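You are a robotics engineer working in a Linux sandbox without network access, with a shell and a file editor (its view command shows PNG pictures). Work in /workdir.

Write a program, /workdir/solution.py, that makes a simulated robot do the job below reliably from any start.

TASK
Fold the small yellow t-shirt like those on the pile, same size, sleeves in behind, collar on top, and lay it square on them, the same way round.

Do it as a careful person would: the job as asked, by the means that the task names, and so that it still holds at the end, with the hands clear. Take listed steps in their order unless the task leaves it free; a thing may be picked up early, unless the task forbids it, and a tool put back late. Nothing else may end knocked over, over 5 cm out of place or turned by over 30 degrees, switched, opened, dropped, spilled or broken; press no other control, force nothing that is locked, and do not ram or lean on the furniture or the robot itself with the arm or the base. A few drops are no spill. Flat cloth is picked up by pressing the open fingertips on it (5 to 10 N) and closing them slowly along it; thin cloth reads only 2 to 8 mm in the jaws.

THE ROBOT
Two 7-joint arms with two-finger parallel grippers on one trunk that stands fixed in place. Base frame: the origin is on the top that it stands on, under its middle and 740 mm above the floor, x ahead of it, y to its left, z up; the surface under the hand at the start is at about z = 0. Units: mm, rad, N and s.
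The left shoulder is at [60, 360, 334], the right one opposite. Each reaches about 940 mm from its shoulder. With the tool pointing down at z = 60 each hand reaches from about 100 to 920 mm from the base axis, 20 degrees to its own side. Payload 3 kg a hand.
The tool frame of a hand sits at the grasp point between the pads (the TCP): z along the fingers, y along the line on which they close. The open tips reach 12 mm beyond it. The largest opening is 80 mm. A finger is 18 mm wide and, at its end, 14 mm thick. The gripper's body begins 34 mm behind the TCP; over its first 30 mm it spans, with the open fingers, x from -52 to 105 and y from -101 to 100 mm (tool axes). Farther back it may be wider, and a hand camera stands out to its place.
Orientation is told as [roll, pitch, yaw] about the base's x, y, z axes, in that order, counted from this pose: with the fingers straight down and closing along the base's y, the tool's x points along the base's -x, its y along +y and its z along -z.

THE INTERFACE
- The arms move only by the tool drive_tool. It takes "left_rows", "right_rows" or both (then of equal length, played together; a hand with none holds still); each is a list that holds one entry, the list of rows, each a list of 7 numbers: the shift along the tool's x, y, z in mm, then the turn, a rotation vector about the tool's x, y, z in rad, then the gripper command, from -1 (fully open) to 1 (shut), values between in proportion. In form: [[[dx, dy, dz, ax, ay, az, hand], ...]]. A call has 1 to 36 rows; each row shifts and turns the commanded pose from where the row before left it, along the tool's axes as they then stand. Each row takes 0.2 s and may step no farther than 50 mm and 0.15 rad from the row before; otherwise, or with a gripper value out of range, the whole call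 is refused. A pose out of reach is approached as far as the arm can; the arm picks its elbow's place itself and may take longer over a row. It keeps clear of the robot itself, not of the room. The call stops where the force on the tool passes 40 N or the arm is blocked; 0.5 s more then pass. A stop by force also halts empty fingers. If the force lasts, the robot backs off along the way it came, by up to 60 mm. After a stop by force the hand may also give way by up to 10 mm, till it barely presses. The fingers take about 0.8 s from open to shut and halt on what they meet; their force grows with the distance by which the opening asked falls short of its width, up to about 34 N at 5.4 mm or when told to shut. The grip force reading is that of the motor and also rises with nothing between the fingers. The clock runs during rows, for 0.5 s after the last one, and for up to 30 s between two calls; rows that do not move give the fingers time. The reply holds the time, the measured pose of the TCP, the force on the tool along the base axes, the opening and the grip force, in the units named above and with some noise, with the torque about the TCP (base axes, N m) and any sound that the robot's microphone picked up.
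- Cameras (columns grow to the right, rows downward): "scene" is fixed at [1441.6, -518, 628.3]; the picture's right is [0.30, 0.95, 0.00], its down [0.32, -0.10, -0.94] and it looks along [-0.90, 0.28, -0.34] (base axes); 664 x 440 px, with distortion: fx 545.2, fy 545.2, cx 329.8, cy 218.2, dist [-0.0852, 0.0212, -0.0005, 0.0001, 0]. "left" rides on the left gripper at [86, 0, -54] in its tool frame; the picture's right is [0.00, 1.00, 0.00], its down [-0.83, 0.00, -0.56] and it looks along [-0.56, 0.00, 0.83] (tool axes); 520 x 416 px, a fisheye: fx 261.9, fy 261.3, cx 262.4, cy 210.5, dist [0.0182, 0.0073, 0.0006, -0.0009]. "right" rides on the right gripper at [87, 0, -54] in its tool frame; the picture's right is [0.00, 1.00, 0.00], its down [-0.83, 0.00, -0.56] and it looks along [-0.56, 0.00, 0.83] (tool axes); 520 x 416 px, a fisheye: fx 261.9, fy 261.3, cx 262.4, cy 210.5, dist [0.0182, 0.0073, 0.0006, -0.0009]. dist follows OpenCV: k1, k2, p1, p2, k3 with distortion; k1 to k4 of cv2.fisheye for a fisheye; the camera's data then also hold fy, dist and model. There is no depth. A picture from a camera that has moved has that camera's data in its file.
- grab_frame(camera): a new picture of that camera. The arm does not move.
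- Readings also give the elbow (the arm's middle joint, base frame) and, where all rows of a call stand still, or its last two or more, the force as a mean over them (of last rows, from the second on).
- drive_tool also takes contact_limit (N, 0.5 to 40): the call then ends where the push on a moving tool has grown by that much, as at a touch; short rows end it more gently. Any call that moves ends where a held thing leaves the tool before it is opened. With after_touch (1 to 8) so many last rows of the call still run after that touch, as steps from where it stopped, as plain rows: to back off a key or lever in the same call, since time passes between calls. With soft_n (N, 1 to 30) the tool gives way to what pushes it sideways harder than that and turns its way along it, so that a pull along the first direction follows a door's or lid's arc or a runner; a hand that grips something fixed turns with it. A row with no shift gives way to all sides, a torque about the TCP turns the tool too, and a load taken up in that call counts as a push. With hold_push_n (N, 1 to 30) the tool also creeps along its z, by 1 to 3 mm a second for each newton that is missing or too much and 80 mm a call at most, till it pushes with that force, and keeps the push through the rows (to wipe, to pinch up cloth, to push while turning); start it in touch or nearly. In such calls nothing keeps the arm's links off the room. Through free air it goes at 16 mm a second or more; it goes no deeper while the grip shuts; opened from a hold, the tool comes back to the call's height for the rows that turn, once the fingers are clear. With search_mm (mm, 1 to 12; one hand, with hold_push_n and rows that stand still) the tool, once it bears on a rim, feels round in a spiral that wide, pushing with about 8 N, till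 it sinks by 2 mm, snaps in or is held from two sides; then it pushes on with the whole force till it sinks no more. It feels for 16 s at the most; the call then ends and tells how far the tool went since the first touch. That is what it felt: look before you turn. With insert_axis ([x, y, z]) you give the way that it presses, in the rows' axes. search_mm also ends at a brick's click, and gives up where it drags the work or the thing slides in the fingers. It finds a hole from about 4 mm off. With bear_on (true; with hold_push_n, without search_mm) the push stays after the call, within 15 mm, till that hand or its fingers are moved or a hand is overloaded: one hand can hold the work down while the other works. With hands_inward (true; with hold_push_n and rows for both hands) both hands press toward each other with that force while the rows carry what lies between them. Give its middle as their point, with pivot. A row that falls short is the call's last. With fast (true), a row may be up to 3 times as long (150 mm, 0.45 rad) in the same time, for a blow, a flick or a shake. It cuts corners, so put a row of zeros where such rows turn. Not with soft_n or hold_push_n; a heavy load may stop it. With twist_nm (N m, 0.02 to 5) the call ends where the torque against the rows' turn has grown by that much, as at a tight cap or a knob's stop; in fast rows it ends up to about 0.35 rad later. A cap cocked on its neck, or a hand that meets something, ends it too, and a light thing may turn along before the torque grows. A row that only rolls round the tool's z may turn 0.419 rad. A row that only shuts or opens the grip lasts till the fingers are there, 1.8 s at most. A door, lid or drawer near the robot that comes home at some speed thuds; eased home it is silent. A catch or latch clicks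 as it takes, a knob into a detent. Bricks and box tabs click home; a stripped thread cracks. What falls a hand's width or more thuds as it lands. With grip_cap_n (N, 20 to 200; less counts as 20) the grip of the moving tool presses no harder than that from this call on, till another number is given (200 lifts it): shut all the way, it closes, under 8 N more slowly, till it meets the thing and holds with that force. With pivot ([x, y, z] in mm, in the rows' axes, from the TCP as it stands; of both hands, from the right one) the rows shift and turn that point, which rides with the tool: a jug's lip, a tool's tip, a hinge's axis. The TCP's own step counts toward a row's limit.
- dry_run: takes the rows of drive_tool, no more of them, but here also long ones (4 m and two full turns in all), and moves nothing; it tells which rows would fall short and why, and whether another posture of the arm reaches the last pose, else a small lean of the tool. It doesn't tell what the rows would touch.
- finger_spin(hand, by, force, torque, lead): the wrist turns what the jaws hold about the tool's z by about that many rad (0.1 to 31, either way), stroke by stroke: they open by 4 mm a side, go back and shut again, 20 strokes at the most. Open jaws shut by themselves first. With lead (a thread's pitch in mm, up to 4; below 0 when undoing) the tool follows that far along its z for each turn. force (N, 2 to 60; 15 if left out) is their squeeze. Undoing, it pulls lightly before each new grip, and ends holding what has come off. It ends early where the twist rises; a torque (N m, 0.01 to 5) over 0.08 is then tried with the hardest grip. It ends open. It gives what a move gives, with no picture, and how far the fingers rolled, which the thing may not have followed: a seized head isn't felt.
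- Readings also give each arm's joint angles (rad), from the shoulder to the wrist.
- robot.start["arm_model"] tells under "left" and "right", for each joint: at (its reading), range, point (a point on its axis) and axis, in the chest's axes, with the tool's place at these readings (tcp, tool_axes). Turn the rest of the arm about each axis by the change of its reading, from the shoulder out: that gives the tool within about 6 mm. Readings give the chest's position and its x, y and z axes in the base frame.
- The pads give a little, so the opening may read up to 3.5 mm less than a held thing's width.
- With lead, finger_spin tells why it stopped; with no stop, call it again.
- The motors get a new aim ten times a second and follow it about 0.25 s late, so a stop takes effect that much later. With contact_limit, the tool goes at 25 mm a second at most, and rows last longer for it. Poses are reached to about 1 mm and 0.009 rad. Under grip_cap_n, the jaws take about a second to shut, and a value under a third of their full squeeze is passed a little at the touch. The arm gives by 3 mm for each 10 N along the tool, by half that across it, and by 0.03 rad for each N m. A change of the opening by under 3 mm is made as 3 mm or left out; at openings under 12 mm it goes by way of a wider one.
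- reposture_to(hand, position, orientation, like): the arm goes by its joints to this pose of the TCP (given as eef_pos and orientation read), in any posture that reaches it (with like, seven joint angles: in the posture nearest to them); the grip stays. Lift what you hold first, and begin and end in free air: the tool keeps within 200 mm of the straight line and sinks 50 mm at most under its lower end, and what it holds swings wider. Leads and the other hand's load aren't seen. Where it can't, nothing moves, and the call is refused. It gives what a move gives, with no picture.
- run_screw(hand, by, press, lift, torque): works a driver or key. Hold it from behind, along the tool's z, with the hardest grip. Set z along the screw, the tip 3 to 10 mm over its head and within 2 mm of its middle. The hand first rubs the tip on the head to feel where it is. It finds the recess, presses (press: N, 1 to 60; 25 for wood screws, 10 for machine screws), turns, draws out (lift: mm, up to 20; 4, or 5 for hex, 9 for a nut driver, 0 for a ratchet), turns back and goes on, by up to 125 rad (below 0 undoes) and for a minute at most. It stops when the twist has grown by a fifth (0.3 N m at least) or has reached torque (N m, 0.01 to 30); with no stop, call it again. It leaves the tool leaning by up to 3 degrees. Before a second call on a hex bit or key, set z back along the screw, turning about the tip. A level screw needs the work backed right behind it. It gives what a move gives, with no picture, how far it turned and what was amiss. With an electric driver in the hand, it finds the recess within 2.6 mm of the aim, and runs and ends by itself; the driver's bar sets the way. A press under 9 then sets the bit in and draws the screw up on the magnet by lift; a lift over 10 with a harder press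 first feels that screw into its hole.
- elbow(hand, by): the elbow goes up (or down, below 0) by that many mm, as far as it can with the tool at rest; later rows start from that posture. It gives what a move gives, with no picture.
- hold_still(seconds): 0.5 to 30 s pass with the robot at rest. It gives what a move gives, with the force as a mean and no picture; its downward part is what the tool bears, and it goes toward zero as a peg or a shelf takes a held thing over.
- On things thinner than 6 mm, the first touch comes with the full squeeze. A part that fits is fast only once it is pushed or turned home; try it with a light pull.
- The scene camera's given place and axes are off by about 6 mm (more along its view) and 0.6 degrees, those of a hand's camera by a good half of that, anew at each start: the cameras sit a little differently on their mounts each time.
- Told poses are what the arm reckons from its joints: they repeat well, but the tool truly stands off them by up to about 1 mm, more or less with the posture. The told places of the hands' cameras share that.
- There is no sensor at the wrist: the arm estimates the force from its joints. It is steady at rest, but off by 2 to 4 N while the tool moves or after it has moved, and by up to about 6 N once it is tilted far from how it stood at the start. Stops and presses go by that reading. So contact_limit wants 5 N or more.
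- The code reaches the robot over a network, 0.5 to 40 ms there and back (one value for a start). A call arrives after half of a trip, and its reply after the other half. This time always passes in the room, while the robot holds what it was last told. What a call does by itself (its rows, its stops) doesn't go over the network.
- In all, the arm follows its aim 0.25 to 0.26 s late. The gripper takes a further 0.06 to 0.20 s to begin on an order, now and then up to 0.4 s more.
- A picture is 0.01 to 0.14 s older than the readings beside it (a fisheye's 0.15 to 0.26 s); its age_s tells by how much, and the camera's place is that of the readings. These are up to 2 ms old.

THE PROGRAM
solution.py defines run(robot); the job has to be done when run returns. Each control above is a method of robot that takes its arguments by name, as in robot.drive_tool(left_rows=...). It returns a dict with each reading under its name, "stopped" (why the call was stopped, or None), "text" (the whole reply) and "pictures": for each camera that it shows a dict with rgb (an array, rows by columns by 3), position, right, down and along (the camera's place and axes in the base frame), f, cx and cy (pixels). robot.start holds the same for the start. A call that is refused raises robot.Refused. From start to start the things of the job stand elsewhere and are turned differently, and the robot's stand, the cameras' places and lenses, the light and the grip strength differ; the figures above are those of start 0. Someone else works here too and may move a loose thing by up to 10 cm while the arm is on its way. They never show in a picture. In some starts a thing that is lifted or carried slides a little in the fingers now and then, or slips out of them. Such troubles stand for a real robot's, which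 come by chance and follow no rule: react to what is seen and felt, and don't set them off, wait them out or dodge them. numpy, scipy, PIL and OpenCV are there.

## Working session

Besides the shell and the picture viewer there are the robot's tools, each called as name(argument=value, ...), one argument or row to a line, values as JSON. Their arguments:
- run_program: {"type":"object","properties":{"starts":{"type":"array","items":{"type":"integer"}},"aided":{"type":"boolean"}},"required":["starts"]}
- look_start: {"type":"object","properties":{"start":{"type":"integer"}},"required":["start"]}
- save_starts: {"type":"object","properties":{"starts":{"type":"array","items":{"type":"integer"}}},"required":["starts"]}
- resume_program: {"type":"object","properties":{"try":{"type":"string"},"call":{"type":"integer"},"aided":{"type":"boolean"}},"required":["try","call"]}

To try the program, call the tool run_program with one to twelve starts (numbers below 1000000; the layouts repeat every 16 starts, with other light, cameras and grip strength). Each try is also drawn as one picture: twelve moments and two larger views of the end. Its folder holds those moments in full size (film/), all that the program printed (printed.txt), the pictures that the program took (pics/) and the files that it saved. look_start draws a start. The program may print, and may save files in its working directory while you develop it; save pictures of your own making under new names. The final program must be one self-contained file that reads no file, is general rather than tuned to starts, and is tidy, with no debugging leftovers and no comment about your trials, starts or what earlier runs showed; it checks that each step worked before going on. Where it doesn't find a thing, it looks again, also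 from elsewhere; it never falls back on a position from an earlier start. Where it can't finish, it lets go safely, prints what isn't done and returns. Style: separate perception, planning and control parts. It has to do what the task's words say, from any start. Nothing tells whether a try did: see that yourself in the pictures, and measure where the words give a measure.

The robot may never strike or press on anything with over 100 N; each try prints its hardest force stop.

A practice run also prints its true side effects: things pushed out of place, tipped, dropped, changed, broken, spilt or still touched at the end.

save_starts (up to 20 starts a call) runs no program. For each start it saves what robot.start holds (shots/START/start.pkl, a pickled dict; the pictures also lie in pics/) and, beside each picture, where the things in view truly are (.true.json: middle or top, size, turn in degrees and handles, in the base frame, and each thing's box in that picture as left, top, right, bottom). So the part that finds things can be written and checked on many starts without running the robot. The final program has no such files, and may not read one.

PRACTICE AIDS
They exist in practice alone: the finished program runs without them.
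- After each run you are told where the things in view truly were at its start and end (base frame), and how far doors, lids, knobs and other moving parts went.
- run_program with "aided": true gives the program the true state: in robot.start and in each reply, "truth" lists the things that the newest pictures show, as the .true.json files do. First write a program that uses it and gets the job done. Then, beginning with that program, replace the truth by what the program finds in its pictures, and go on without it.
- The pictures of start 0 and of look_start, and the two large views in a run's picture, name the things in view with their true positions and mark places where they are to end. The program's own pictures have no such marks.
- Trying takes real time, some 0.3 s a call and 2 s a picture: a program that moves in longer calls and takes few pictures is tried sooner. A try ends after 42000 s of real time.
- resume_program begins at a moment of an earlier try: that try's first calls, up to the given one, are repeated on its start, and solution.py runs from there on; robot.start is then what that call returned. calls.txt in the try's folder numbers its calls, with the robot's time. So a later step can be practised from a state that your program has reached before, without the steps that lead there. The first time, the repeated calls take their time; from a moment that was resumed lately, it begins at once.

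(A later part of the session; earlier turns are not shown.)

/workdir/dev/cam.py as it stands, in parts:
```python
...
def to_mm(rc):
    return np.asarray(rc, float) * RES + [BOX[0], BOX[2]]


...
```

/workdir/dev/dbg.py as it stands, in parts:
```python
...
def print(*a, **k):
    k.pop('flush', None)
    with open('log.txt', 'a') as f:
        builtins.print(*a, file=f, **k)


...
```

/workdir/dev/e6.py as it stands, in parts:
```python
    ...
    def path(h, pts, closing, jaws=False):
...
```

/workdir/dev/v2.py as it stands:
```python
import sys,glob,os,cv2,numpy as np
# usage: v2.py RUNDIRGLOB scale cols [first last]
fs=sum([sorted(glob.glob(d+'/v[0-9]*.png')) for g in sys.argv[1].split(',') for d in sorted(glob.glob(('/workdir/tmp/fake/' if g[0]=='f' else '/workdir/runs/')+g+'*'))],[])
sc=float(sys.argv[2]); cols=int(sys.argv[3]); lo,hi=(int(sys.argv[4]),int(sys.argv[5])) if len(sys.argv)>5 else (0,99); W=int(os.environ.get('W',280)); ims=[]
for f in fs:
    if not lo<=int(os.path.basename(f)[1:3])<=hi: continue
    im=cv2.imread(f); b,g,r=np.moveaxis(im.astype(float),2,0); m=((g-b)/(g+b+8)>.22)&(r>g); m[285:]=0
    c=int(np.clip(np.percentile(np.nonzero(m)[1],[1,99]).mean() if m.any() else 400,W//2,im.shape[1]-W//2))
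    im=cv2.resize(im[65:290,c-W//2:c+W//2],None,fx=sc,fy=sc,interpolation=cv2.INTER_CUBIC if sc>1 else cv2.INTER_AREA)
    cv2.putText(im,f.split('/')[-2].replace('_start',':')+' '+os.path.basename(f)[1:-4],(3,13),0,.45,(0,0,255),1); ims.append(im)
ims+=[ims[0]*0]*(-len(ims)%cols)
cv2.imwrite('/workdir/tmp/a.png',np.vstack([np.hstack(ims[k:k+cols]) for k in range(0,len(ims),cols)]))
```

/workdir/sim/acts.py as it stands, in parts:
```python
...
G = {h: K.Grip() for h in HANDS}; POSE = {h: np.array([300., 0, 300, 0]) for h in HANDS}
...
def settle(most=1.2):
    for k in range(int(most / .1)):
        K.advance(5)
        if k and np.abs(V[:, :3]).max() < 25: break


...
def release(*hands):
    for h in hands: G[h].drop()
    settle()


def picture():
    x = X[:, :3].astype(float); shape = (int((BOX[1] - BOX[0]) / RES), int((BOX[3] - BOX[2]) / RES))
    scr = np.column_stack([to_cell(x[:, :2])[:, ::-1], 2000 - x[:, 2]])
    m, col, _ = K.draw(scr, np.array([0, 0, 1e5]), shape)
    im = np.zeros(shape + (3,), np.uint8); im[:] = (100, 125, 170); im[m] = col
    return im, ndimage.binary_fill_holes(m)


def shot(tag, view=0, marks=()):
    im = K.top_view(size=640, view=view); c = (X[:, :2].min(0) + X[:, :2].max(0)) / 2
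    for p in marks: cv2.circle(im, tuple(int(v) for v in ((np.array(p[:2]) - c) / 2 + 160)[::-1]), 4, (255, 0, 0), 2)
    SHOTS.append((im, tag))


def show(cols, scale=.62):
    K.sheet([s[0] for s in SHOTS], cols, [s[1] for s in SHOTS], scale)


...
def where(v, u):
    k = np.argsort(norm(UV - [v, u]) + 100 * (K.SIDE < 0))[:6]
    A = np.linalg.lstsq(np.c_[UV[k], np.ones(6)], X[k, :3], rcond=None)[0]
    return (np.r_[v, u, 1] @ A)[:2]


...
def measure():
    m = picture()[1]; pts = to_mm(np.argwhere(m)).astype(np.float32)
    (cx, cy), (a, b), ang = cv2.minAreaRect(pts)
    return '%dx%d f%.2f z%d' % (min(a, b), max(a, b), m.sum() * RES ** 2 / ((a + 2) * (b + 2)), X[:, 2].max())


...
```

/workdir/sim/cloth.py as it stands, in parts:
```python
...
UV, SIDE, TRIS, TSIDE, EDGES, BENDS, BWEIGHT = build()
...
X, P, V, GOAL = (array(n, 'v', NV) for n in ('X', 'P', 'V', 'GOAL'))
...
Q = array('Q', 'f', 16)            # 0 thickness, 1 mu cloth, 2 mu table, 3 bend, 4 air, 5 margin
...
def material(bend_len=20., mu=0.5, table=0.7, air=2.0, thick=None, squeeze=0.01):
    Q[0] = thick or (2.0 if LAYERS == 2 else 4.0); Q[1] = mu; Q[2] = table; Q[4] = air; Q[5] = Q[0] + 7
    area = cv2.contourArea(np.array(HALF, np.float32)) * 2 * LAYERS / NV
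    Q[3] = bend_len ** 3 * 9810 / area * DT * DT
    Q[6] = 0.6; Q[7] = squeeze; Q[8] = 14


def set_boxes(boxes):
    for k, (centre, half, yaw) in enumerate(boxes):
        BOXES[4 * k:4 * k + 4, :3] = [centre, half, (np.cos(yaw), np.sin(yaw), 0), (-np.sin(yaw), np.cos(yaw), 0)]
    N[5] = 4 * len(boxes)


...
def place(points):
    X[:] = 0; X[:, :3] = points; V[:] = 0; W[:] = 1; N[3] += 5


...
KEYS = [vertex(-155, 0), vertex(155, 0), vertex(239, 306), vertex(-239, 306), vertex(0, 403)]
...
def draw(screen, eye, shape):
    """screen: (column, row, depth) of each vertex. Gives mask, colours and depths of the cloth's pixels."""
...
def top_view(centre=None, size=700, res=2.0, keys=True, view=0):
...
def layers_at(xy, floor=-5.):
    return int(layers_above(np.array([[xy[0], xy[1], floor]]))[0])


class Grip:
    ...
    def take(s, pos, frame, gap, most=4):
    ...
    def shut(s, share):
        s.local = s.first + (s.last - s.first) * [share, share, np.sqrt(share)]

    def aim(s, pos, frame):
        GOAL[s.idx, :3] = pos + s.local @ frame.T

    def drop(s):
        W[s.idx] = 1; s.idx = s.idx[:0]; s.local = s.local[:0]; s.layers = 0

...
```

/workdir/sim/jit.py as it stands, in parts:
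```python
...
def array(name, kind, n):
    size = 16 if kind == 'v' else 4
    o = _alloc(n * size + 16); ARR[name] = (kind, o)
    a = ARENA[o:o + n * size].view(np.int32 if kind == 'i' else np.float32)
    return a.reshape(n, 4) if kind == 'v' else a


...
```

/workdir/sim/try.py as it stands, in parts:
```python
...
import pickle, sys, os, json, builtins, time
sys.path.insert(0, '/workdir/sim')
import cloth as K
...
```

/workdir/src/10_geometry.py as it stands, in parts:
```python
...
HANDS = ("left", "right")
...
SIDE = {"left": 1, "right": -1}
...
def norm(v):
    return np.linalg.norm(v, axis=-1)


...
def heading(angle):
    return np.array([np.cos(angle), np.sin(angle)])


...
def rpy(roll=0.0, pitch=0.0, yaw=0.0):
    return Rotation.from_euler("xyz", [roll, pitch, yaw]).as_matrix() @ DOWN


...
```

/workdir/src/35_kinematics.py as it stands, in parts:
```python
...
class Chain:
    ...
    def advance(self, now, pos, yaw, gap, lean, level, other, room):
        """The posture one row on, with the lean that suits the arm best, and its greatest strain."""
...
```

View /workdir/runs/022_start12/film.png

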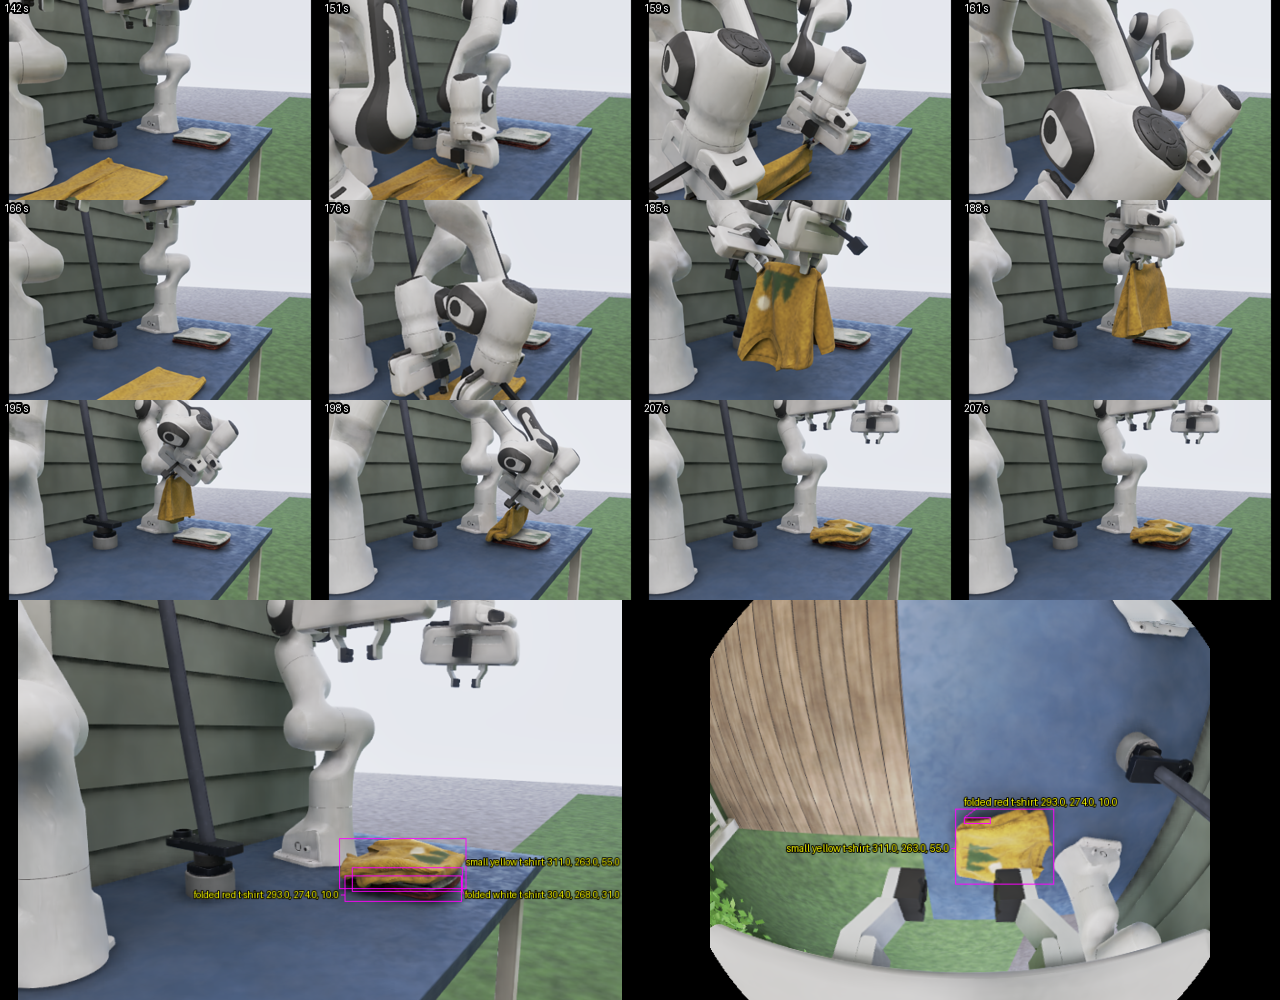

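```bash
cd /workdir; cat runs/022_start12/printed.txt | cut -c1-1500; cat shots/12/pics/000_scene.true.json | cut -c1-3000; sed -n 330,541p sim/cloth.py
```

```text
{"time_s": 0.0, "things": [{"name": "small yellow t-shirt", "centre": [258.0, 17.0, 22.0], "corners": [[328.0, -92.0, 5.0], [366.0, 48.0, 15.0], [243.0, 111.0, 16.0], [156.0, -28.0, 11.0]], "top_z": 65.0, "own_corners": [[305.0, 46.0, 3.0], [255.0, 11.0, 2.0], [218.0, 74.0, 1.0], [316.0, -92.0, 2.0]], "lies_open": 0.22, "neck": [217.0, -24.0, 2.0], "box": [265, 299, 400, 378]}, {"name": "folded white t-shirt", "centre": [304.0, 263.0, 31.0], "size": [189.0, 229.0, 21.0], "yaw": 90.0, "tilt": 0, "foot_top_z": [21.0, 42.0], "box": [359, 280, 489, 321]}, {"name": "folded red t-shirt", "centre": [294.0, 272.0, 10.0], "size": [189.0, 229.0, 21.0], "yaw": 87.0, "tilt": 0, "foot_top_z": [-2.0, 22.0], "box": [358, 304, 487, 331]}]}
                X[j] += d * (b * W[j])
                X[l] += d * (c * W[l])
                X[m] += d * (e * W[m])
        for i in range(NV):
            x = X[i]
            if W[i] > 0.0:
                for k in range(0, N[5], 4):
                    r = x - BOXES[k]
                    half = BOXES[k + 1]
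                    if r.z < half.z + h:
                        a = dot(r, BOXES[k + 2])
                        b = dot(r, BOXES[k + 3])
                        rad = Q[8]
                        c = max(abs(a) - half.x + rad, 0.0) / (a + 1e-9) * abs(a)
                        e = max(abs(b) - half.y + rad, 0.0) / (b + 1e-9) * abs(b)
                        n = BOXES[k + 2] * c + BOXES[k + 3] * e + vec(0., 0., 1.) * max(r.z - half.z + rad, 1e-3)
                        c = sqrt(sq(n))
                        pen = rad + h * 0.5 - c
                        if pen > 0.0:
                            n = n / c
                            pen = min(pen, 1.0)
                            r = x - P[i]
                            r -= n * dot(r, n)
                            x += n * pen - r * min(1.0, Q[2] * pen / sqrt(sq(r) + 1e-12))
                X[i] = x
            V[i] = (x - P[i]) / DT


def material(bend_len=20., mu=0.5, table=0.7, air=2.0, thick=None, squeeze=0.01):
    Q[0] = thick or (2.0 if LAYERS == 2 else 4.0); Q[1] = mu; Q[2] = table; Q[4] = air; Q[5] = Q[0] + 7
    area = cv2.contourArea(np.array(HALF, np.float32)) * 2 * LAYERS / NV
    Q[3] = bend_len ** 3 * 9810 / area * DT * DT
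    Q[6] = 0.6; Q[7] = squeeze; Q[8] = 14


def set_boxes(boxes):
    for k, (centre, half, yaw) in enumerate(boxes):
        BOXES[4 * k:4 * k + 4, :3] = [centre, half, (np.cos(yaw), np.sin(yaw), 0), (-np.sin(yaw), np.cos(yaw), 0)]
    N[5] = 4 * len(boxes)


def advance(blocks):
    """blocks of 20 ms; pinned points arrive at GOAL at the end"""
    N[4] = 20 * blocks
    for b in range(blocks):
        boxes()
        ax = int(np.argmax(np.ptp(X[:, :3], axis=0)))
        order = np.r_[np.argsort(LO[:NE, ax]), NE + np.argsort(LO[NE:, ax])]
        SLO[:], SHI[:] = LO[order], HI[order]; KLO[:], KHI[:] = SLO[:, ax], SHI[:, ax]
        order[NE:] -= NE; ORD[:] = order
        broad()
        for k in range(5):
            narrow(); steps()


def place(points):
    X[:] = 0; X[:, :3] = points; V[:] = 0; W[:] = 1; N[3] += 5


def flat(centre, yaw, up=1):
    """yaw: heading of the collar"""
    u = np.array([np.cos(yaw), np.sin(yaw)]); v = np.array([u[1], -u[0]]) * up
    place(np.column_stack([centre + (UV[:, 1:] - 207) * u + UV[:, :1] * v, Q[0] * (0.5 if LAYERS == 1 else 1) + SIDE * up * Q[0] / 2 + 0.2]))


def vertex(v, u):
    return int(np.argmin(np.linalg.norm(UV - [v, u], axis=1) - 0.01 * SIDE))


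KEYS = [vertex(-155, 0), vertex(155, 0), vertex(239, 306), vertex(-239, 306), vertex(0, 403)]
material(); set_boxes([((0, 0, -500), (3000, 3000, 500), 0)])

# ---- drawing
MAXPX = 850 * 440
SCR = array('SCR', 'v', NV); ZB = array('ZB', 'f', MAXPX); TID = array('TID', 'i', MAXPX); BARY = array('BARY', 'v', MAXPX); DIM = array('DIM', 'i', 2)


@kernel
def raster():
    for t in range(NT):
        a = SCR[T[3 * t]]
        b = SCR[T[3 * t + 1]]
        c = SCR[T[3 * t + 2]]
        lo = min(min(a, b), c)
        hi = max(max(a, b), c)
        if lo.z < 0.0:
            continue
        e1 = b - a
        e2 = c - a
        det = e1.x * e2.y - e1.y * e2.x
        if abs(det) < 1e-4:
            continue
        x0 = int(max(lo.x, 0.0))
        x1 = int(min(hi.x + 1.0, float(DIM[1])))
        y1 = int(min(hi.y + 1.0, float(DIM[0])))
        for y in range(int(max(lo.y, 0.0)), y1):
            ry = float(y) - a.y
            for x in range(x0, x1):
                rx = float(x) - a.x
                wb = (rx * e2.y - ry * e2.x) / det
                wc = (e1.x * ry - e1.y * rx) / det
                if wb >= -0.001 and wc >= -0.001 and wb + wc <= 1.001:
                    z = a.z + wb * e1.z + wc * e2.z
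                    p = y * DIM[1] + x
                    if z < ZB[p]:
                        ZB[p] = z
                        TID[p] = t
                        BARY[p] = vec(1., 0., 0.) * (1.0 - wb - wc) + vec(0., 1., 0.) * wb + vec(0., 0., 1.) * wc


TEX = np.zeros((2, 430, 480, 3), np.float32); TEX[:] = (200, 160, 45)
for cx, top_u in ((-24, 278), (0, 292), (24, 270)):
    cv2.fillConvexPoly(TEX[0], np.array([[240 + cx - 19, 218], [240 + cx + 19, 218], [240 + cx, top_u]]), (70, 115, 65))
cv2.circle(TEX[0], (240 + 30, 305), 15, (225, 220, 205), -1)


def draw(screen, eye, shape):
    """screen: (column, row, depth) of each vertex. Gives mask, colours and depths of the cloth's pixels."""
    n = shape[0] * shape[1]; SCR[:, :3] = screen; DIM[:] = shape; ZB[:n] = 1e9; raster()
    m = ZB[:n] < 1e9; t = TID[:n][m]; w = BARY[:n, :3][m]
    x = X[:, :3].astype(float); fn = np.cross(x[TRIS[:, 1]] - x[TRIS[:, 0]], x[TRIS[:, 2]] - x[TRIS[:, 0]]); fn /= np.linalg.norm(fn, axis=1)[:, None] + 1e-9
    outer = ((eye - x[TRIS[:, 0]]) * fn).sum(1) > 0
    vn = np.zeros((NV, 3))
    for i in range(3): np.add.at(vn, TRIS[:, i], fn * TSIDE[:, None])
    vn /= np.linalg.norm(vn, axis=1)[:, None] + 1e-9
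    pn = (vn[TRIS[t]] * w[:, :, None]).sum(1) * (TSIDE * np.where(outer, 1, -1))[t][:, None]
    uv = (UV[TRIS[t]] * w[:, :, None]).sum(1)
    col = TEX[np.where(outer[t] & (TSIDE[t] > 0), 0, 1), np.clip(uv[:, 1], 0, 429).astype(int), np.clip(uv[:, 0] + 240, 0, 479).astype(int)]
    depth = np.where(m, ZB[:n], 0).reshape(shape).astype(np.float32); mm = m.reshape(shape).astype(np.float32)
    soft = cv2.GaussianBlur(depth, (0, 0), 2.5) / (cv2.GaussianBlur(mm, (0, 0), 2.5) + 1e-6)
    dark = np.clip(1 - 0.09 * np.maximum(depth - soft, 0), 0.55, 1).ravel()[m]
    return m.reshape(shape), col * ((0.6 + 0.42 * np.clip(pn @ [0.3, 0.3, 0.9], 0, 1)) * dark)[:, None], ZB[:n][m].copy()


def top_view(centre=None, size=700, res=2.0, keys=True, view=0):
    x = X[:, :3].astype(float)
    if view: x = x[:, [2, 1, 0]] * [-1, 1, 1]
    c = (x.min(0) + x.max(0))[:2] / 2 if centre is None else np.array(centre); n = int(size / res)
    scr = np.column_stack([(x[:, 1] - c[1]) / res + n / 2, (x[:, 0] - c[0]) / res + n / 2, 2000 - x[:, 2]])
    m, col, _ = draw(scr, np.array([1e5, 0, 0] if view else [0, 0, 1e5]), (n, n))
    im = np.zeros((n, n, 3), np.uint8); im[:] = (100, 125, 170); im[m] = col
    if keys:
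        for k, name in zip(KEYS, ('H1', 'H2', 'S1', 'S2', 'N')):
            p = tuple(int(v) for v in scr[k, :2]); cv2.circle(im, p, 2, (0, 0, 0), -1); cv2.putText(im, name, p, 0, 0.4, (0, 0, 0), 1)
    return im


def sheet(ims, cols, labels=None, scale=1.0, out='/workdir/tmp/a.png'):
    ims = [cv2.resize(i, None, fx=scale, fy=scale, interpolation=cv2.INTER_AREA) for i in ims]
    h, w = max(i.shape[0] for i in ims), max(i.shape[1] for i in ims); S = np.zeros((-(-len(ims) // cols) * h, cols * w, 3), np.uint8)
    for n, i in enumerate(ims):
        r, c = divmod(n, cols); S[r * h:r * h + i.shape[0], c * w:c * w + i.shape[1]] = i
        if labels: cv2.putText(S, str(labels[n]), (c * w + 3, r * h + 13), 0, 0.42, (255, 255, 255), 1)
    cv2.imwrite(out, S[:, :, ::-1])


# ---- fingers
def layers_above(points):
    x = X[:, :3].astype(float); a, b, c = (x[TRIS[:, i]] for i in range(3))
    e1, e2 = b - a, c - a; det = e1[:, 0] * e2[:, 1] - e1[:, 1] * e2[:, 0] + 1e-9
    r = points[:, None] - a
    wb = (r[..., 0] * e2[:, 1] - r[..., 1] * e2[:, 0]) / det; wc = (e1[:, 0] * r[..., 1] - e1[:, 1] * r[..., 0]) / det
    return ((wb > 0) & (wc > 0) & (wb + wc < 1) & (wb * e1[:, 2] + wc * e2[:, 2] > r[..., 2] + 0.3)).sum(1)


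def layers_at(xy, floor=-5.):
    return int(layers_above(np.array([[xy[0], xy[1], floor]]))[0])


class Grip:
    """Cloth points pinned to a tool frame (columns: across, closing, along the fingers)."""
    def __init__(s): s.idx = np.zeros(0, int); s.local = np.zeros((0, 3)); s.layers = 0

    def take(s, pos, frame, gap, most=4):
        x = X[:, :3].astype(float); loc = (x - pos) @ frame
        near = np.flatnonzero((abs(loc[:, 0]) < 13) & (abs(loc[:, 1]) < gap / 2 + 3) & (W > 0) & (loc[:, 2] < 45) & (loc[:, 2] > -60))
        count = max(layers_at((pos + frame[:, 1] * k * gap / 2 + frame[:, 2] * 12)[:2]) for k in (-1, -.5, 0, .5, 1))
        if len(near) and count: near = near[layers_above(x[near]) < most]
        else: near = near[:0]
        s.idx, s.first = near, loc[near]; s.layers = min(count, most) if len(near) else 0
        s.last = s.first.copy()
        if len(near):
            c = s.first[:, 1]; depth = layers_above(x[near]); mid = (c.max() + c.min()) / 2; half = np.ptp(c) / 2
            s.last[:, 1] = np.clip((c - mid) * .25, -1, 1) * (1 + (s.layers - 1 - np.minimum(depth, s.layers - 1)) * 2.0)
            s.last[:, 2] = 10.5 - np.maximum(half - abs(c - mid), 0) * 0.85 - (s.layers - 1 - np.minimum(depth, s.layers - 1)) * 2.0
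        W[near] = 0; s.local = s.first.copy()

    def shut(s, share):
        s.local = s.first + (s.last - s.first) * [share, share, np.sqrt(share)]

    def aim(s, pos, frame):
        GOAL[s.idx, :3] = pos + s.local @ frame.T

    def drop(s):
        W[s.idx] = 1; s.idx = s.idx[:0]; s.local = s.local[:0]; s.layers = 0

    def where(s):
        return UV[s.idx].mean(0) if len(s.idx) else None


def strain():
    return (np.linalg.norm(X[EDGES[:, 0], :3] - X[EDGES[:, 1], :3], axis=1) / L[::2] - 1)


def crumple(rng, centre=(330, -100)):
    flat(np.array([0., 0.]), rng.uniform(0, 6.3), rng.choice([-1, 1]))
    k = rng.integers(NV); idx = np.flatnonzero(np.linalg.norm(UV - UV[k], axis=1) < 18); W[idx] = 0; GOAL[:] = X
    GOAL[idx, 2] += 520; advance(70); advance(15)
    for n in range(4):
        GOAL[idx, :3] += np.r_[rng.normal(0, 35, 2), -115]; advance(22)
    W[:] = 1; advance(50)
    X[:, :2] += np.array(centre) - (X[:, :2].min(0) + X[:, :2].max(0)) / 2; V[:] = 0
```

```bash
cd /workdir/sim; cat > u.py <<'EOF'
"""Folding and landing trials without arms."""
from acts import *
from scipy.spatial.transform import Slerp
P6 = {h: np.array([300., 0, 300, 0, 0, 0]) for h in HANDS}


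def frame(p): return rpy(yaw=p[3]) @ Rotation.from_rotvec([p[4], p[5], 0]).as_matrix()


def mv(ways, speed=240.):
    track = {h: [P6[h]] for h in ways}
    for pts in zip(*ways.values()):
        goal = dict(zip(ways, pts))
        n = max(1, int(np.ceil(max(max(norm(goal[h][:3] - track[h][-1][:3]) / speed, norm(goal[h][3:] - track[h][-1][3:]) / .55) for h in ways) / .04)))
        for h in ways: track[h] += list(np.linspace(track[h][-1], goal[h], n + 1)[1:])
    for h in ways:
        t = np.array([track[h][0]] * 3 + track[h] + [track[h][-1]] * 10); track[h] = ndimage.uniform_filter1d(t, 6, axis=0, mode='nearest')
    for row in zip(*track.values()):
        for h, p in zip(ways, row): P6[h] = p; G[h].aim(p[:3], frame(p))
        K.advance(2)


def pair(path, span, out=0., a=np.pi / 2):
    return {h: [np.r_[np.array(p[:2]) + SIDE[h] * (p[4] if len(p) > 4 else span) / 2 * heading(a), p[2], a - np.pi * (h == 'left'), SIDE[h] * p[3], out] for p in path] for h in HANDS}


def nip(pts, a, gap=44, out=0., floor=0, most=12):
    for h, p in zip(HANDS, pts):
        n = K.layers_at(p) * 2 // K.LAYERS
        P6[h] = np.array([p[0], p[1], floor + 12 + min(n, 10) * 1.8, a - np.pi * (h == 'left'), 0, out])
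        G[h].take(P6[h][:3], frame(P6[h]), gap, most * K.LAYERS // 2)
    for s in np.linspace(0, 1, 9)[1:]:
        for h in HANDS: G[h].shut(s); G[h].aim(P6[h][:3], frame(P6[h]))
        K.advance(2)


TABLE = ((-485, 0, -20), (1000, 3000, 20), 0)
ZP = [(215, 190, 0), (150, 165, .3), (105, 105, .5), (70, 58, .6), (30, 36, .6), (0, 28, .6)]


def wrapped(s, c, r):
    """cloth coordinate s folded under at c with radius r: position and drop"""
    c0 = c - np.pi * r / 2; t = np.clip((s - c0) / r, 0, np.pi)
    return np.minimum(s, c0) + r * np.sin(t) - np.maximum(s - c0 - np.pi * r, 0), t


def strip(c_hem, c_top, x0=100):
    """face up, collar at -x"""
    v, u = UV.T; c = c_hem + (c_top - c_hem) * u / 400; r = np.where(v > 0, 7., 10.)
    p, t = wrapped(abs(v), c, r); off = K.SIDE * K.Q[0] / 2
    K.place(np.column_stack([x0 + 420 - u, np.sign(v) * (p + off * np.sin(t)), 24 - r * (1 - np.cos(t)) + off * np.cos(t)]))
    for g in G.values(): g.drop()
    K.set_boxes([((0, 0, -500), (3000, 3000, 500), 0)]); settle()


def width(u0, u1):
    m = (UV[:, 1] >= u0) & (UV[:, 1] <= u1); return np.ptp(X[m, 1])


def report():
    pts = to_mm(np.argwhere(picture()[1]))
    return 'hem %d mid %d top %d | x %d..%d hemx %d neck %d | %s' % (width(0, 40), width(185, 225), width(330, 420), X[:, 0].min() - 300, X[:, 0].max() - 300, X[UV[:, 1] < 5, 0].mean() - 300, X[KEYS[4], 0] - 300, measure())


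LAND = [(-100, 290, .75), (-95, 255, .7), (-50, 215, .7), (0, 170, .7), (55, 118, .7), (90, 85, .7), (108, 74, .7)]


def carry(u=205, span=125, out=-.25, land=LAND, speed=100, tag='', hang=False, gap=50):
    g = where(0, u); g[1] = (X[abs(UV[:, 1] - u) < 25, 1].min() + X[abs(UV[:, 1] - u) < 25, 1].max()) / 2
    nip([g + [0, span / 2], g - [0, span / 2]], np.pi / 2, gap, out)
    mv(pair([(*g, 120, 0), (*g, 320, 0)], span, out), 140)
    mv(pair([(300 + land[0][0] + 60, 0, 340, land[0][2])], span, out), 200)
    K.set_boxes([((0, 0, -500), (3000, 3000, 500), 0), ((300, 0, 0), (114, 94, 42), 0)])
    mv(pair([(300 + land[0][0], 0, *land[0][1:])], span, out), 120)
    tips = np.abs(X[KEYS[:2], 1]).mean()
    if hang: shot(tag + ' hang', 1)
    mv(pair([(300 + p[0], 0, *p[1:]) for p in land[1:]], span, out), speed)
    release(*HANDS); print('%-28s tips %d' % (tag, tips), report(), flush=True)
    SHOTS.append((K.top_view((300, 0), 340, 1.6), tag))
EOF
cat > ../tmp/t.py <<'EOF'
import sys; sys.path.insert(0,'/workdir/sim')
from u import *
t0=time.time()
for b,mu in ((15,.5),(20,.5),(25,.5),(20,.9)):
    K.material(b,mu,.7); strip(85,85); print(report()); carry(tag='b%d mu%.1f'%(b,mu),hang=True)
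print(time.time()-t0); show(4,.8)
EOF
python3 ../tmp/t.py
```

```text
hem 166 mid 159 top 160 | x -192..219 hemx 216 neck -178 | 164x408 f0.93 z20
b15 mu0.5                    tips 29 hem 175 mid 160 top 186 | x -71..138 hemx -43 neck -51 | 202x208 f0.84 z78
hem 165 mid 159 top 160 | x -194..220 hemx 217 neck -180 | 162x414 f0.93 z19
b20 mu0.5                    tips 56 hem 214 mid 171 top 231 | x -77..139 hemx -32 neck -61 | 212x250 f0.80 z67
hem 162 mid 159 top 159 | x -196..220 hemx 218 neck -181 | 160x416 f0.94 z18
b25 mu0.5                    tips 38 hem 178 mid 167 top 227 | x -75..136 hemx -47 neck -57 | 210x226 f0.82 z69
hem 165 mid 158 top 160 | x -194..220 hemx 217 neck -179 | 162x414 f0.93 z19
b20 mu0.9                    tips 30 hem 173 mid 162 top 221 | x -66..140 hemx -40 neck -52 | 206x218 f0.81 z73
18.433517932891846
```

View /workdir/tmp/a.png

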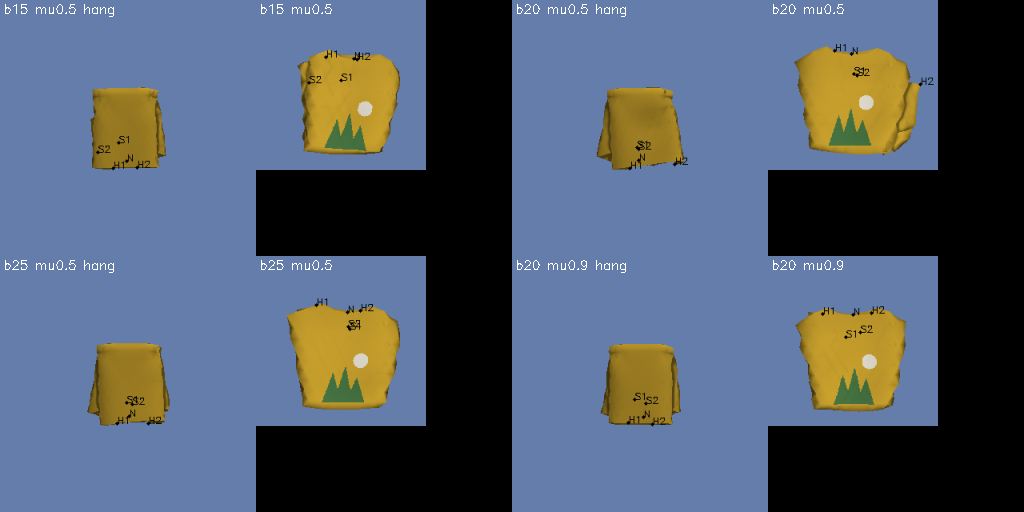

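```bash
cd /workdir; head -8 runs/016_start12/log.txt | cut -c1-220; for r in 017 018 019 020; do echo == $r; grep -v truth runs/${r}_start12/log.txt | cut -c1-170; done
```

```text
table {'front': np.float64(516.0), 'right': np.float64(-786.0), 'left': np.float64(698.0)}
   truth [[305, 46, 3], [255, 11, 2], [218, 74, 1], [316, -92, 2]] neck [217, -24, 2] open 0.22 top 65.0
white {'left': 0.0}
white #10 t=12.5 real=20 l: [394, 263, 53] F[0.7, -0.3, 2.6] w0.0 r: [400, -330, 440] F[0.2, -1.0, -1.8] w44.1
white up #11 t=13.4 real=22 l: [393, 264, 129] F[-1.1, -0.6, 0.3] w0.0 r: [400, -330, 440] F[0.6, -0.8, -1.5] w44.1
look 0 score -536 flap 0.54 #18 t=20.1 real=34 l: [339, 144, 430] F[-1.8, 0.0, -1.2] w44.3 r: [339, -117, 430] F[1.4, -1.9, 0.0] w44.1
   truth [[305, 46, 3], [255, 11, 2], [218, 74, 1], [316, -92, 2]] neck [217, -24, 2] open 0.22 top 65.0
   !! #22 stopped in row 3 (right hand): the held thing left the tool; the commanded pose is now the measured one [339.0, 143.8, 429.6] [303.8, -122.2, 43.8]
== 017
pinched #6 t=150.8 real=1169 l: [332, -137, 15] F[-0.3, -0.9, 1.8] w3.4 r: [338, -499, 16] F[-2.8, -1.4, 3.2] w3.4
lifted #7 t=153.4 real=1189 l: [430, -149, 401] F[-1.1, -0.3, -0.3] w3.4 r: [430, -511, 400] F[-0.2, 1.1, -2.8] w3.4
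laid #9 t=158.7 real=1228 l: [202, -148, 24] F[0.0, 0.2, 0.3] w3.4 r: [202, -510, 24] F[0.4, 0.2, 0.6] w3.4
A done #10 t=162.6 real=1237 l: [339, -200, 430] F[-0.3, -1.7, 0.9] w43.3 r: [339, -460, 429] F[-0.3, -1.1, -1.5] w43.3
crease A at [104. 114.]
pinched #16 t=175.0 real=1358 l: [426, -144, 15] F[-0.4, 0.1, 2.1] w4.4 r: [482, -456, 15] F[-1.3, 1.4, 2.0] w3.2
folded #17 t=178.0 real=1400 l: [340, -146, 29] F[0.7, 0.5, 0.6] w4.2 r: [305, -462, 27] F[0.3, -3.1, 0.3] w3.0
B done #19 t=181.7 real=1422 l: [340, -200, 430] F[-0.1, -0.8, -0.5] w44.3 r: [339, -459, 429] F[-0.1, -0.2, 0.1] w44.1
   box 418.0 173.0 full 428.0 176.0 angle -87.3 centre [ 296. -337.]
   yaws [[0.45, 0.05], [0.26, 3.19]]
pinched #25 t=196.2 real=1516 l: [420, 50, 430] F[0.1, -1.3, 0.0] w44.3 r: [288, -141, 17] F[1.3, -0.6, 3.8] w4.0
folded #28 t=201.2 real=1584 l: [420, 50, 430] F[0.1, -1.5, 0.2] w44.3 r: [303, -508, 35] F[1.3, -1.6, -1.2] w4.0
L done #30 t=205.8 real=1620 l: [420, 50, 430] F[0.5, -0.9, 0.8] w44.3 r: [339, -464, 427] F[0.4, -0.6, -0.8] w44.1
   box 198.0 179.0 full 205.0 181.0 angle -87.8 centre [ 299. -438.]
pinched #37 t=218.3 real=1738 l: [297, -351, 22] F[0.1, 0.0, 1.4] w3.0 r: [328, -724, 395] F[1.2, -1.1, -1.6] w44.1
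hung #38 t=221.2 real=1794 l: [301, -504, 307] F[-1.9, 0.7, 1.6] w3.0 r: [328, -724, 395] F[1.3, -0.9, -1.6] w44.1
put #45 t=230.5 real=2001 l: [406, 264, 74] F[-1.4, -0.9, 2.7] w2.9 r: [328, -724, 395] F[0.4, -3.0, -2.5] w44.1
C done #47 t=233.8 real=2079 l: [365, 174, 434] F[0.9, -0.1, 0.3] w35.9 r: [328, -724, 395] F[0.1, -2.0, -3.1] w44.1
   box 235.0 168.0 full 248.0 181.0 angle 6.9 centre [282. 266.]
pile (304, 263, 90)
== 018
   box 417.0 173.0 full 428.0 175.0 angle 92.7 centre [ 296. -337.]
   strain 0.35
   !! #4 stopped in row 9 (right hand): the held thing left the tool; the commanded pose is now the measured one [214.0, -146.9, 17.2] [351.3, -137.6, 19.4]
pressed #4 t=190.3 real=1709 l: [214, -147, 17] F[-0.1, -0.5, 2.6] w5.9 r: [351, -138, 19] F[-1.2, -1.7, 0.2] w5.1
      ["left joints allow a turn about the tool's z of: [5.76, -1.222]", "right joints allow a turn about the tool's z of: [5.236, -1.745]", 'stops so far: 2, the hardest
   strain 0.47
dragged #5 t=194.0 real=1760 l: [306, 82, 39] F[-0.7, -0.3, -1.2] w3.4 r: [437, 48, 39] F[-0.6, -0.4, -1.4] w3.6
   strain 0.23
   box 382.0 175.0 full 408.0 180.0 angle 72.6 centre [ 313. -128.]
   strain 1.15
   !! short #11 {'left': ([191.0, -267.0, 40.0], [196.0, -250.0, 109.0], [1.4, 0.5, -0.0, 1.9, 0.2, 0.7, 0.9]), 'right': ([334.0, -311.0, 40.0], [339.0, -295.0, 106.0], [
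       ["left hand out of reach, approached as far as the arm can: row 19 (row 19: the arm would meet the robot's body; short by 3.0 mm and 0.017 rad)", "left joints allo
== 019
   box 418.0 172.0 full 429.0 175.0 angle 93.3 centre [ 296. -337.]
   strain 0.31
pressed #4 t=196.8 real=161 l: [215, -152, 16] F[0.7, -0.8, 14.5] w5.5 r: [349, -142, 18] F[-0.6, -5.0, 16.3] w7.8
      ["left joints allow a turn about the tool's z of: [4.363, -1.222]", "right joints allow a turn about the tool's z of: [5.411, -1.745]", 'stops so far: 2, the hardes
   strain 0.36
   !! short #5 {'left': ([295.0, -264.0, 465.0], [294.0, -267.0, 457.0], [1.1, 0.0, 0.2, 1.9, -0.8, 0.6, 1.5]), 'right': ([426.0, -299.0, 465.0], [423.0, -302.0, 458.0], 
       ["left joints allow a turn about the tool's z of: [5.061, -0.524]", "right joints allow a turn about the tool's z of: [5.061, -1.047]", 'stops so far: 2, the harde
== 020
   box 418.0 172.0 full 429.0 175.0 angle 93.3 centre [ 296. -337.]
   strain 0.31
pressed #4 t=194.1 real=130 l: [214, -151, 16] F[-0.3, -1.1, 9.6] w5.1 r: [350, -142, 18] F[-2.1, -3.6, 12.5] w4.4
   strain 0.38
top #5 t=196.8 real=167 l: [318, -99, 200] F[-0.4, 0.7, -3.2] w3.6 r: [452, -120, 200] F[-0.6, -1.8, -1.9] w3.4
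   end -373.0 hands -55.0
   strain 0.23
folded #9 t=200.1 real=222 l: [285, -329, 39] F[-0.9, -1.1, 0.9] w4.0 r: [421, -348, 38] F[-1.3, 0.2, 0.1] w3.4
   strain 0.15
   ~ elbow left t 205.8 [0.3, -0.2, 0.7, 2.0, 0.2, 1.3, -0.7]
   box 221.0 182.0 full 231.0 207.0 angle 73.5 centre [ 329. -302.]
   strain 0.33
pressed #18 t=220.4 real=477 l: [284, -191, 17] F[-1.2, -1.0, 10.1] w6.3 r: [414, -226, 22] F[-2.3, -3.1, 12.8] w7.6
   strain 0.44
hung #20 t=223.8 real=539 l: [248, -304, 314] F[-2.7, -0.2, -0.2] w4.6 r: [381, -344, 316] F[-2.9, -0.6, -1.0] w7.0
   strain 0.76
   strain 2.73
```

```bash
cd /workdir/sim; cat >> u.py <<'EOF'


def mid(u):
    g = where(0, u); m = abs(UV[:, 1] - u) < 25; g[1] = (X[m, 1].min() + X[m, 1].max()) / 2
    return g


def side(tag):
    x = X[:, :3].astype(float); c = (x[:, 0].min() + x[:, 0].max()) / 2
    scr = np.column_stack([(x[:, 0] - c) / 2 + 106, 200 - x[:, 2] / 2, 2000 + x[:, 1]])
    m, col, _ = K.draw(scr, np.array([0, -1e5, 0]), (212, 212)); im = np.zeros((212, 212, 3), np.uint8); im[:] = (100, 125, 170); im[m] = col
    SHOTS.append((im, tag))


def roll(path, u=205, span=125, out=-.25, tag='', film=False, speed=140):
    g = mid(u); nip([g + [0, span / 2], g - [0, span / 2]], np.pi / 2, 50, out)
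    path = [(g[0] + p[0], g[1], *p[1:]) for p in path]
    for part in ([[p] for p in path] if film else [path]):
        mv(pair(part, span, out), speed)
        if film: side('')
    release(*HANDS); print('%-28s' % tag, report(), flush=True); SHOTS.append((K.top_view(None, 340, 1.6), tag))


def carry2(d=50, span=125, out=-.25, tag='', film=False, tilt=.2):
    g = mid(380); g[0] = X[:, 0].min() + d; nip([g + [0, span / 2], g - [0, span / 2]], np.pi / 2, 56, out)
    mv(pair([(g[0] + 20, g[1], 100, 0), (g[0] + 80, g[1], 280, tilt)], span, out), 140)
    mv(pair([(400, 0, 280, tilt)], span, out), 200)
    if film: side('hang')
    K.set_boxes([((0, 0, -500), (3000, 3000, 500), 0), ((300, 0, 0), (114, 94, 42), 0)])
    L = 215 - d; e = 186 + d
    for p in [(405, 50 + L), (405 - .35 * L, 50 + .75 * L), (e + 25, 50 + .35 * L), (e + 8, 72)]:
        mv(pair([(p[0], 0, p[1], tilt)], span, out), 100)
        if film: side('')
    release(*HANDS); print('%-28s' % tag, report(), flush=True); SHOTS.append((K.top_view((300, 0), 340, 1.6), tag))
EOF
cat > ../tmp/t.py <<'EOF'
import sys; sys.path.insert(0,'/workdir/sim')
from u import *
t0=time.time()
for k,(b,mu,tb) in enumerate(((20,.6,.5),(15,.5,.7),(25,.5,.7),(20,.9,.7))):
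    K.material(b,mu,tb); strip(92,92); print(report())
    roll([(0,150,0),(80,140,.2),(160,105,.4),(240,65,.5),(310,36,.5)],tag='b%d mu%.1f'%(b,mu),film=k==0); carry2(film=k==0)
print(time.time()-t0); show(6,.85)
EOF
python3 ../tmp/t.py
```

```text
hem 179 mid 174 top 174 | x -192..219 hemx 216 neck -177 | 176x408 f0.94 z21
b20 mu0.6                    hem 197 mid 168 top 192 | x 140..358 hemx 178 neck 155 | 196x202 f0.86 z33
                             hem 193 mid 165 top 200 | x -135..65 hemx -107 neck -127 | 197x206 f0.88 z77
hem 179 mid 175 top 175 | x -191..219 hemx 215 neck -179 | 176x408 f0.93 z22
b15 mu0.5                    hem 203 mid 178 top 171 | x 129..343 hemx 173 neck 142 | 202x206 f0.87 z38
                             hem 176 mid 185 top 166 | x -123..77 hemx -93 neck -115 | 200x207 f0.83 z86
hem 178 mid 175 top 177 | x -194..219 hemx 218 neck -180 | 175x412 f0.93 z19
b25 mu0.5                    hem 176 mid 171 top 175 | x 138..352 hemx 166 neck 153 | 179x197 f0.91 z35
                             hem 168 mid 171 top 187 | x -133..70 hemx -119 neck -121 | 196x202 f0.89 z75
hem 179 mid 175 top 176 | x -192..219 hemx 217 neck -177 | 176x410 f0.93 z21
b20 mu0.9                    hem 197 mid 169 top 173 | x 136..350 hemx 183 neck 150 | 195x199 f0.87 z35
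                             hem 176 mid 148 top 169 | x -126..53 hemx -89 neck -111 | 175x181 f0.84 z99
33.05136799812317
```

View /workdir/tmp/a.png

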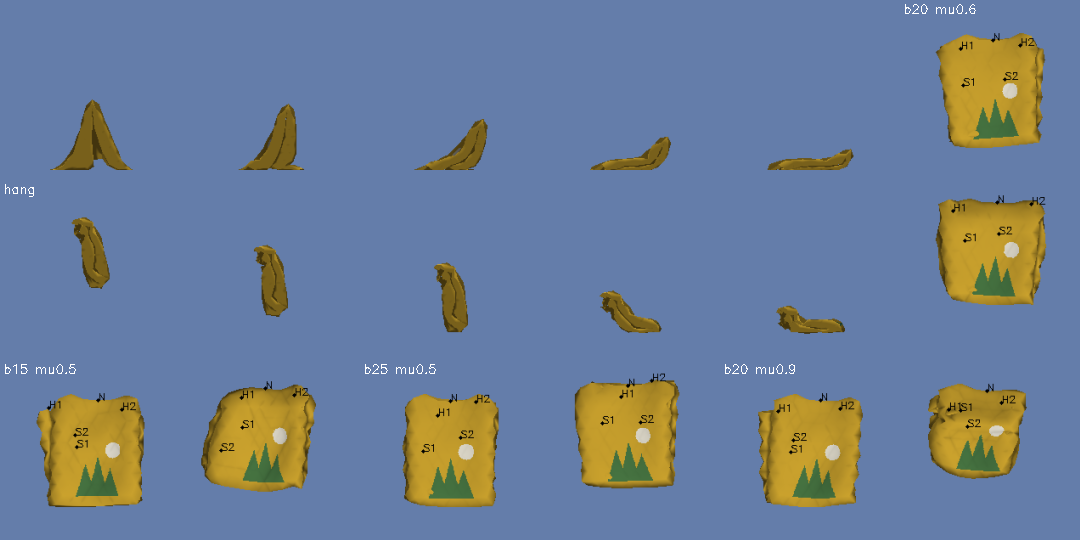

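```bash
cd /workdir; W=220 python3 dev/v2.py 017,020,022 1.25 4 2 5
```

```text
(no output)
```

View /workdir/tmp/a.png

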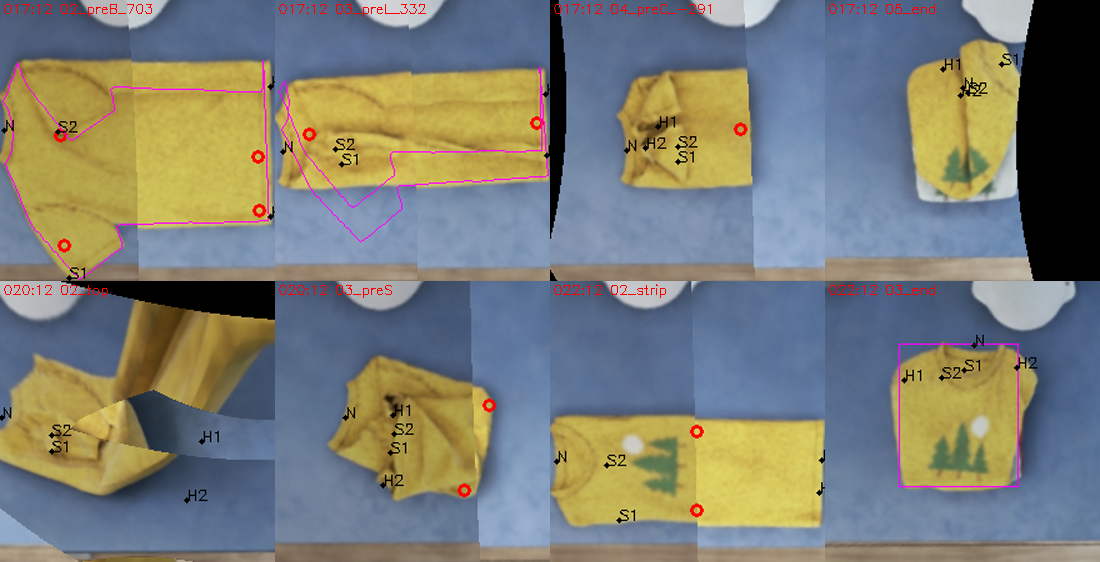

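View /workdir/runs/017_start12/film.png

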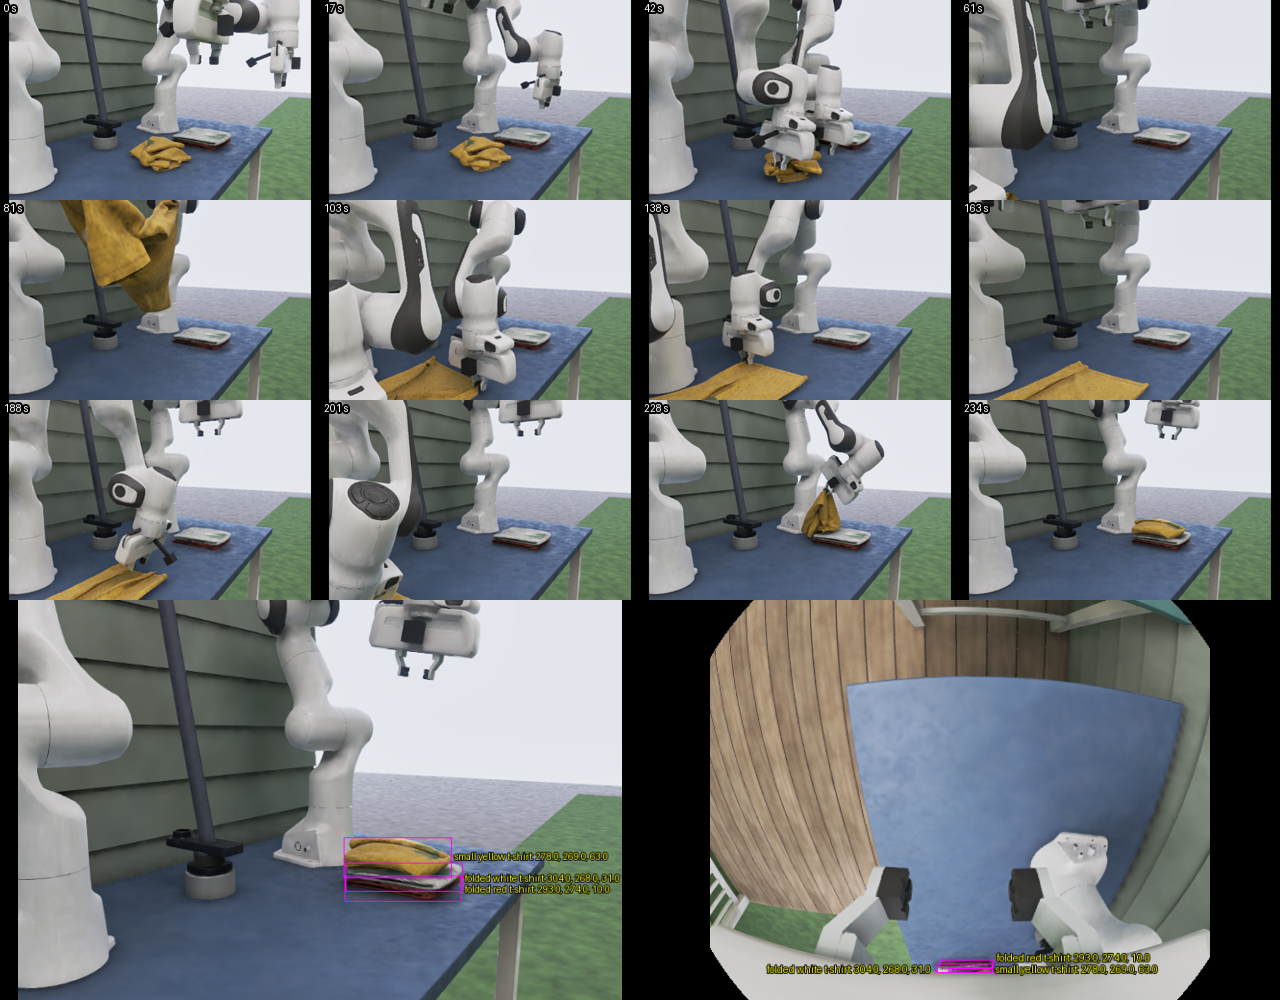

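```bash
cd /workdir/sim; cat > ../tmp/t.py <<'EOF'
import sys; sys.path.insert(0,'/workdir/sim')
from u import *
t0=time.time()
for b,mu,sq in ((17,.6,.01),(21,.6,.01),(21,.6,.3)):
  for ch,ct in ((88,88),(70,100),(60,105)):
    K.material(b,mu,.7,squeeze=sq); strip(ch,ct); print(report()); carry(tag='b%d %.2f %d/%d'%(b,sq,ch,ct),hang=True)
print(time.time()-t0); show(6,.6)
EOF
LAYERS=1 STEP=17 python3 ../tmp/t.py
```

```text
hem 166 mid 166 top 166 | x -197..220 hemx 219 neck -181 | 164x416 f0.97 z13
b17 0.01 88/88               tips 36 hem 167 mid 182 top 207 | x -83..130 hemx -57 neck -70 | 204x212 f0.89 z62
hem 137 mid 161 top 158 | x -180..221 hemx 207 neck -161 | 168x397 f0.86 z18
b17 0.01 70/100              tips 3 hem 134 mid 133 top 206 | x -71..133 hemx -42 neck -54 | 196x204 f0.83 z76
hem 112 mid 160 top 148 | x -167..216 hemx 186 neck -135 | 164x382 f0.80 z31
b17 0.01 60/105              tips 7 hem 112 mid 158 top 192 | x -80..133 hemx -22 neck -63 | 194x212 f0.86 z73
hem 164 mid 164 top 163 | x -197..221 hemx 220 neck -181 | 164x416 f0.96 z11
b21 0.01 88/88               tips 32 hem 177 mid 182 top 229 | x -75..131 hemx -63 neck -59 | 203x228 f0.85 z62
hem 135 mid 161 top 163 | x -184..223 hemx 208 neck -165 | 168x404 f0.87 z16
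b21 0.01 70/100              tips 1 hem 139 mid 156 top 225 | x -85..131 hemx -41 neck -67 | 212x223 f0.83 z64
hem 109 mid 158 top 146 | x -174..217 hemx 188 neck -152 | 162x390 f0.76 z27
b21 0.01 60/105              tips 13 hem 107 mid 162 top 186 | x -78..131 hemx -5 neck -61 | 188x207 f0.88 z72
hem 169 mid 160 top 166 | x -194..219 hemx 218 neck -181 | 168x412 f0.93 z25
b21 0.30 88/88               tips 31 hem 254 mid 175 top 192 | x -90..147 hemx -23 neck -75 | 234x254 f0.81 z80
hem 137 mid 156 top 189 | x -191..221 hemx 218 neck -177 | 188x410 f0.80 z25
b21 0.30 70/100              tips 12 hem 191 mid 152 top 233 | x -91..146 hemx -26 neck -75 | 229x234 f0.78 z97
hem 122 mid 155 top 196 | x -190..222 hemx 216 neck -177 | 192x412 f0.76 z25
b21 0.30 60/105              tips 21 hem 135 mid 173 top 240 | x -87..126 hemx -41 neck -65 | 209x240 f0.77 z96
28.10136318206787
```

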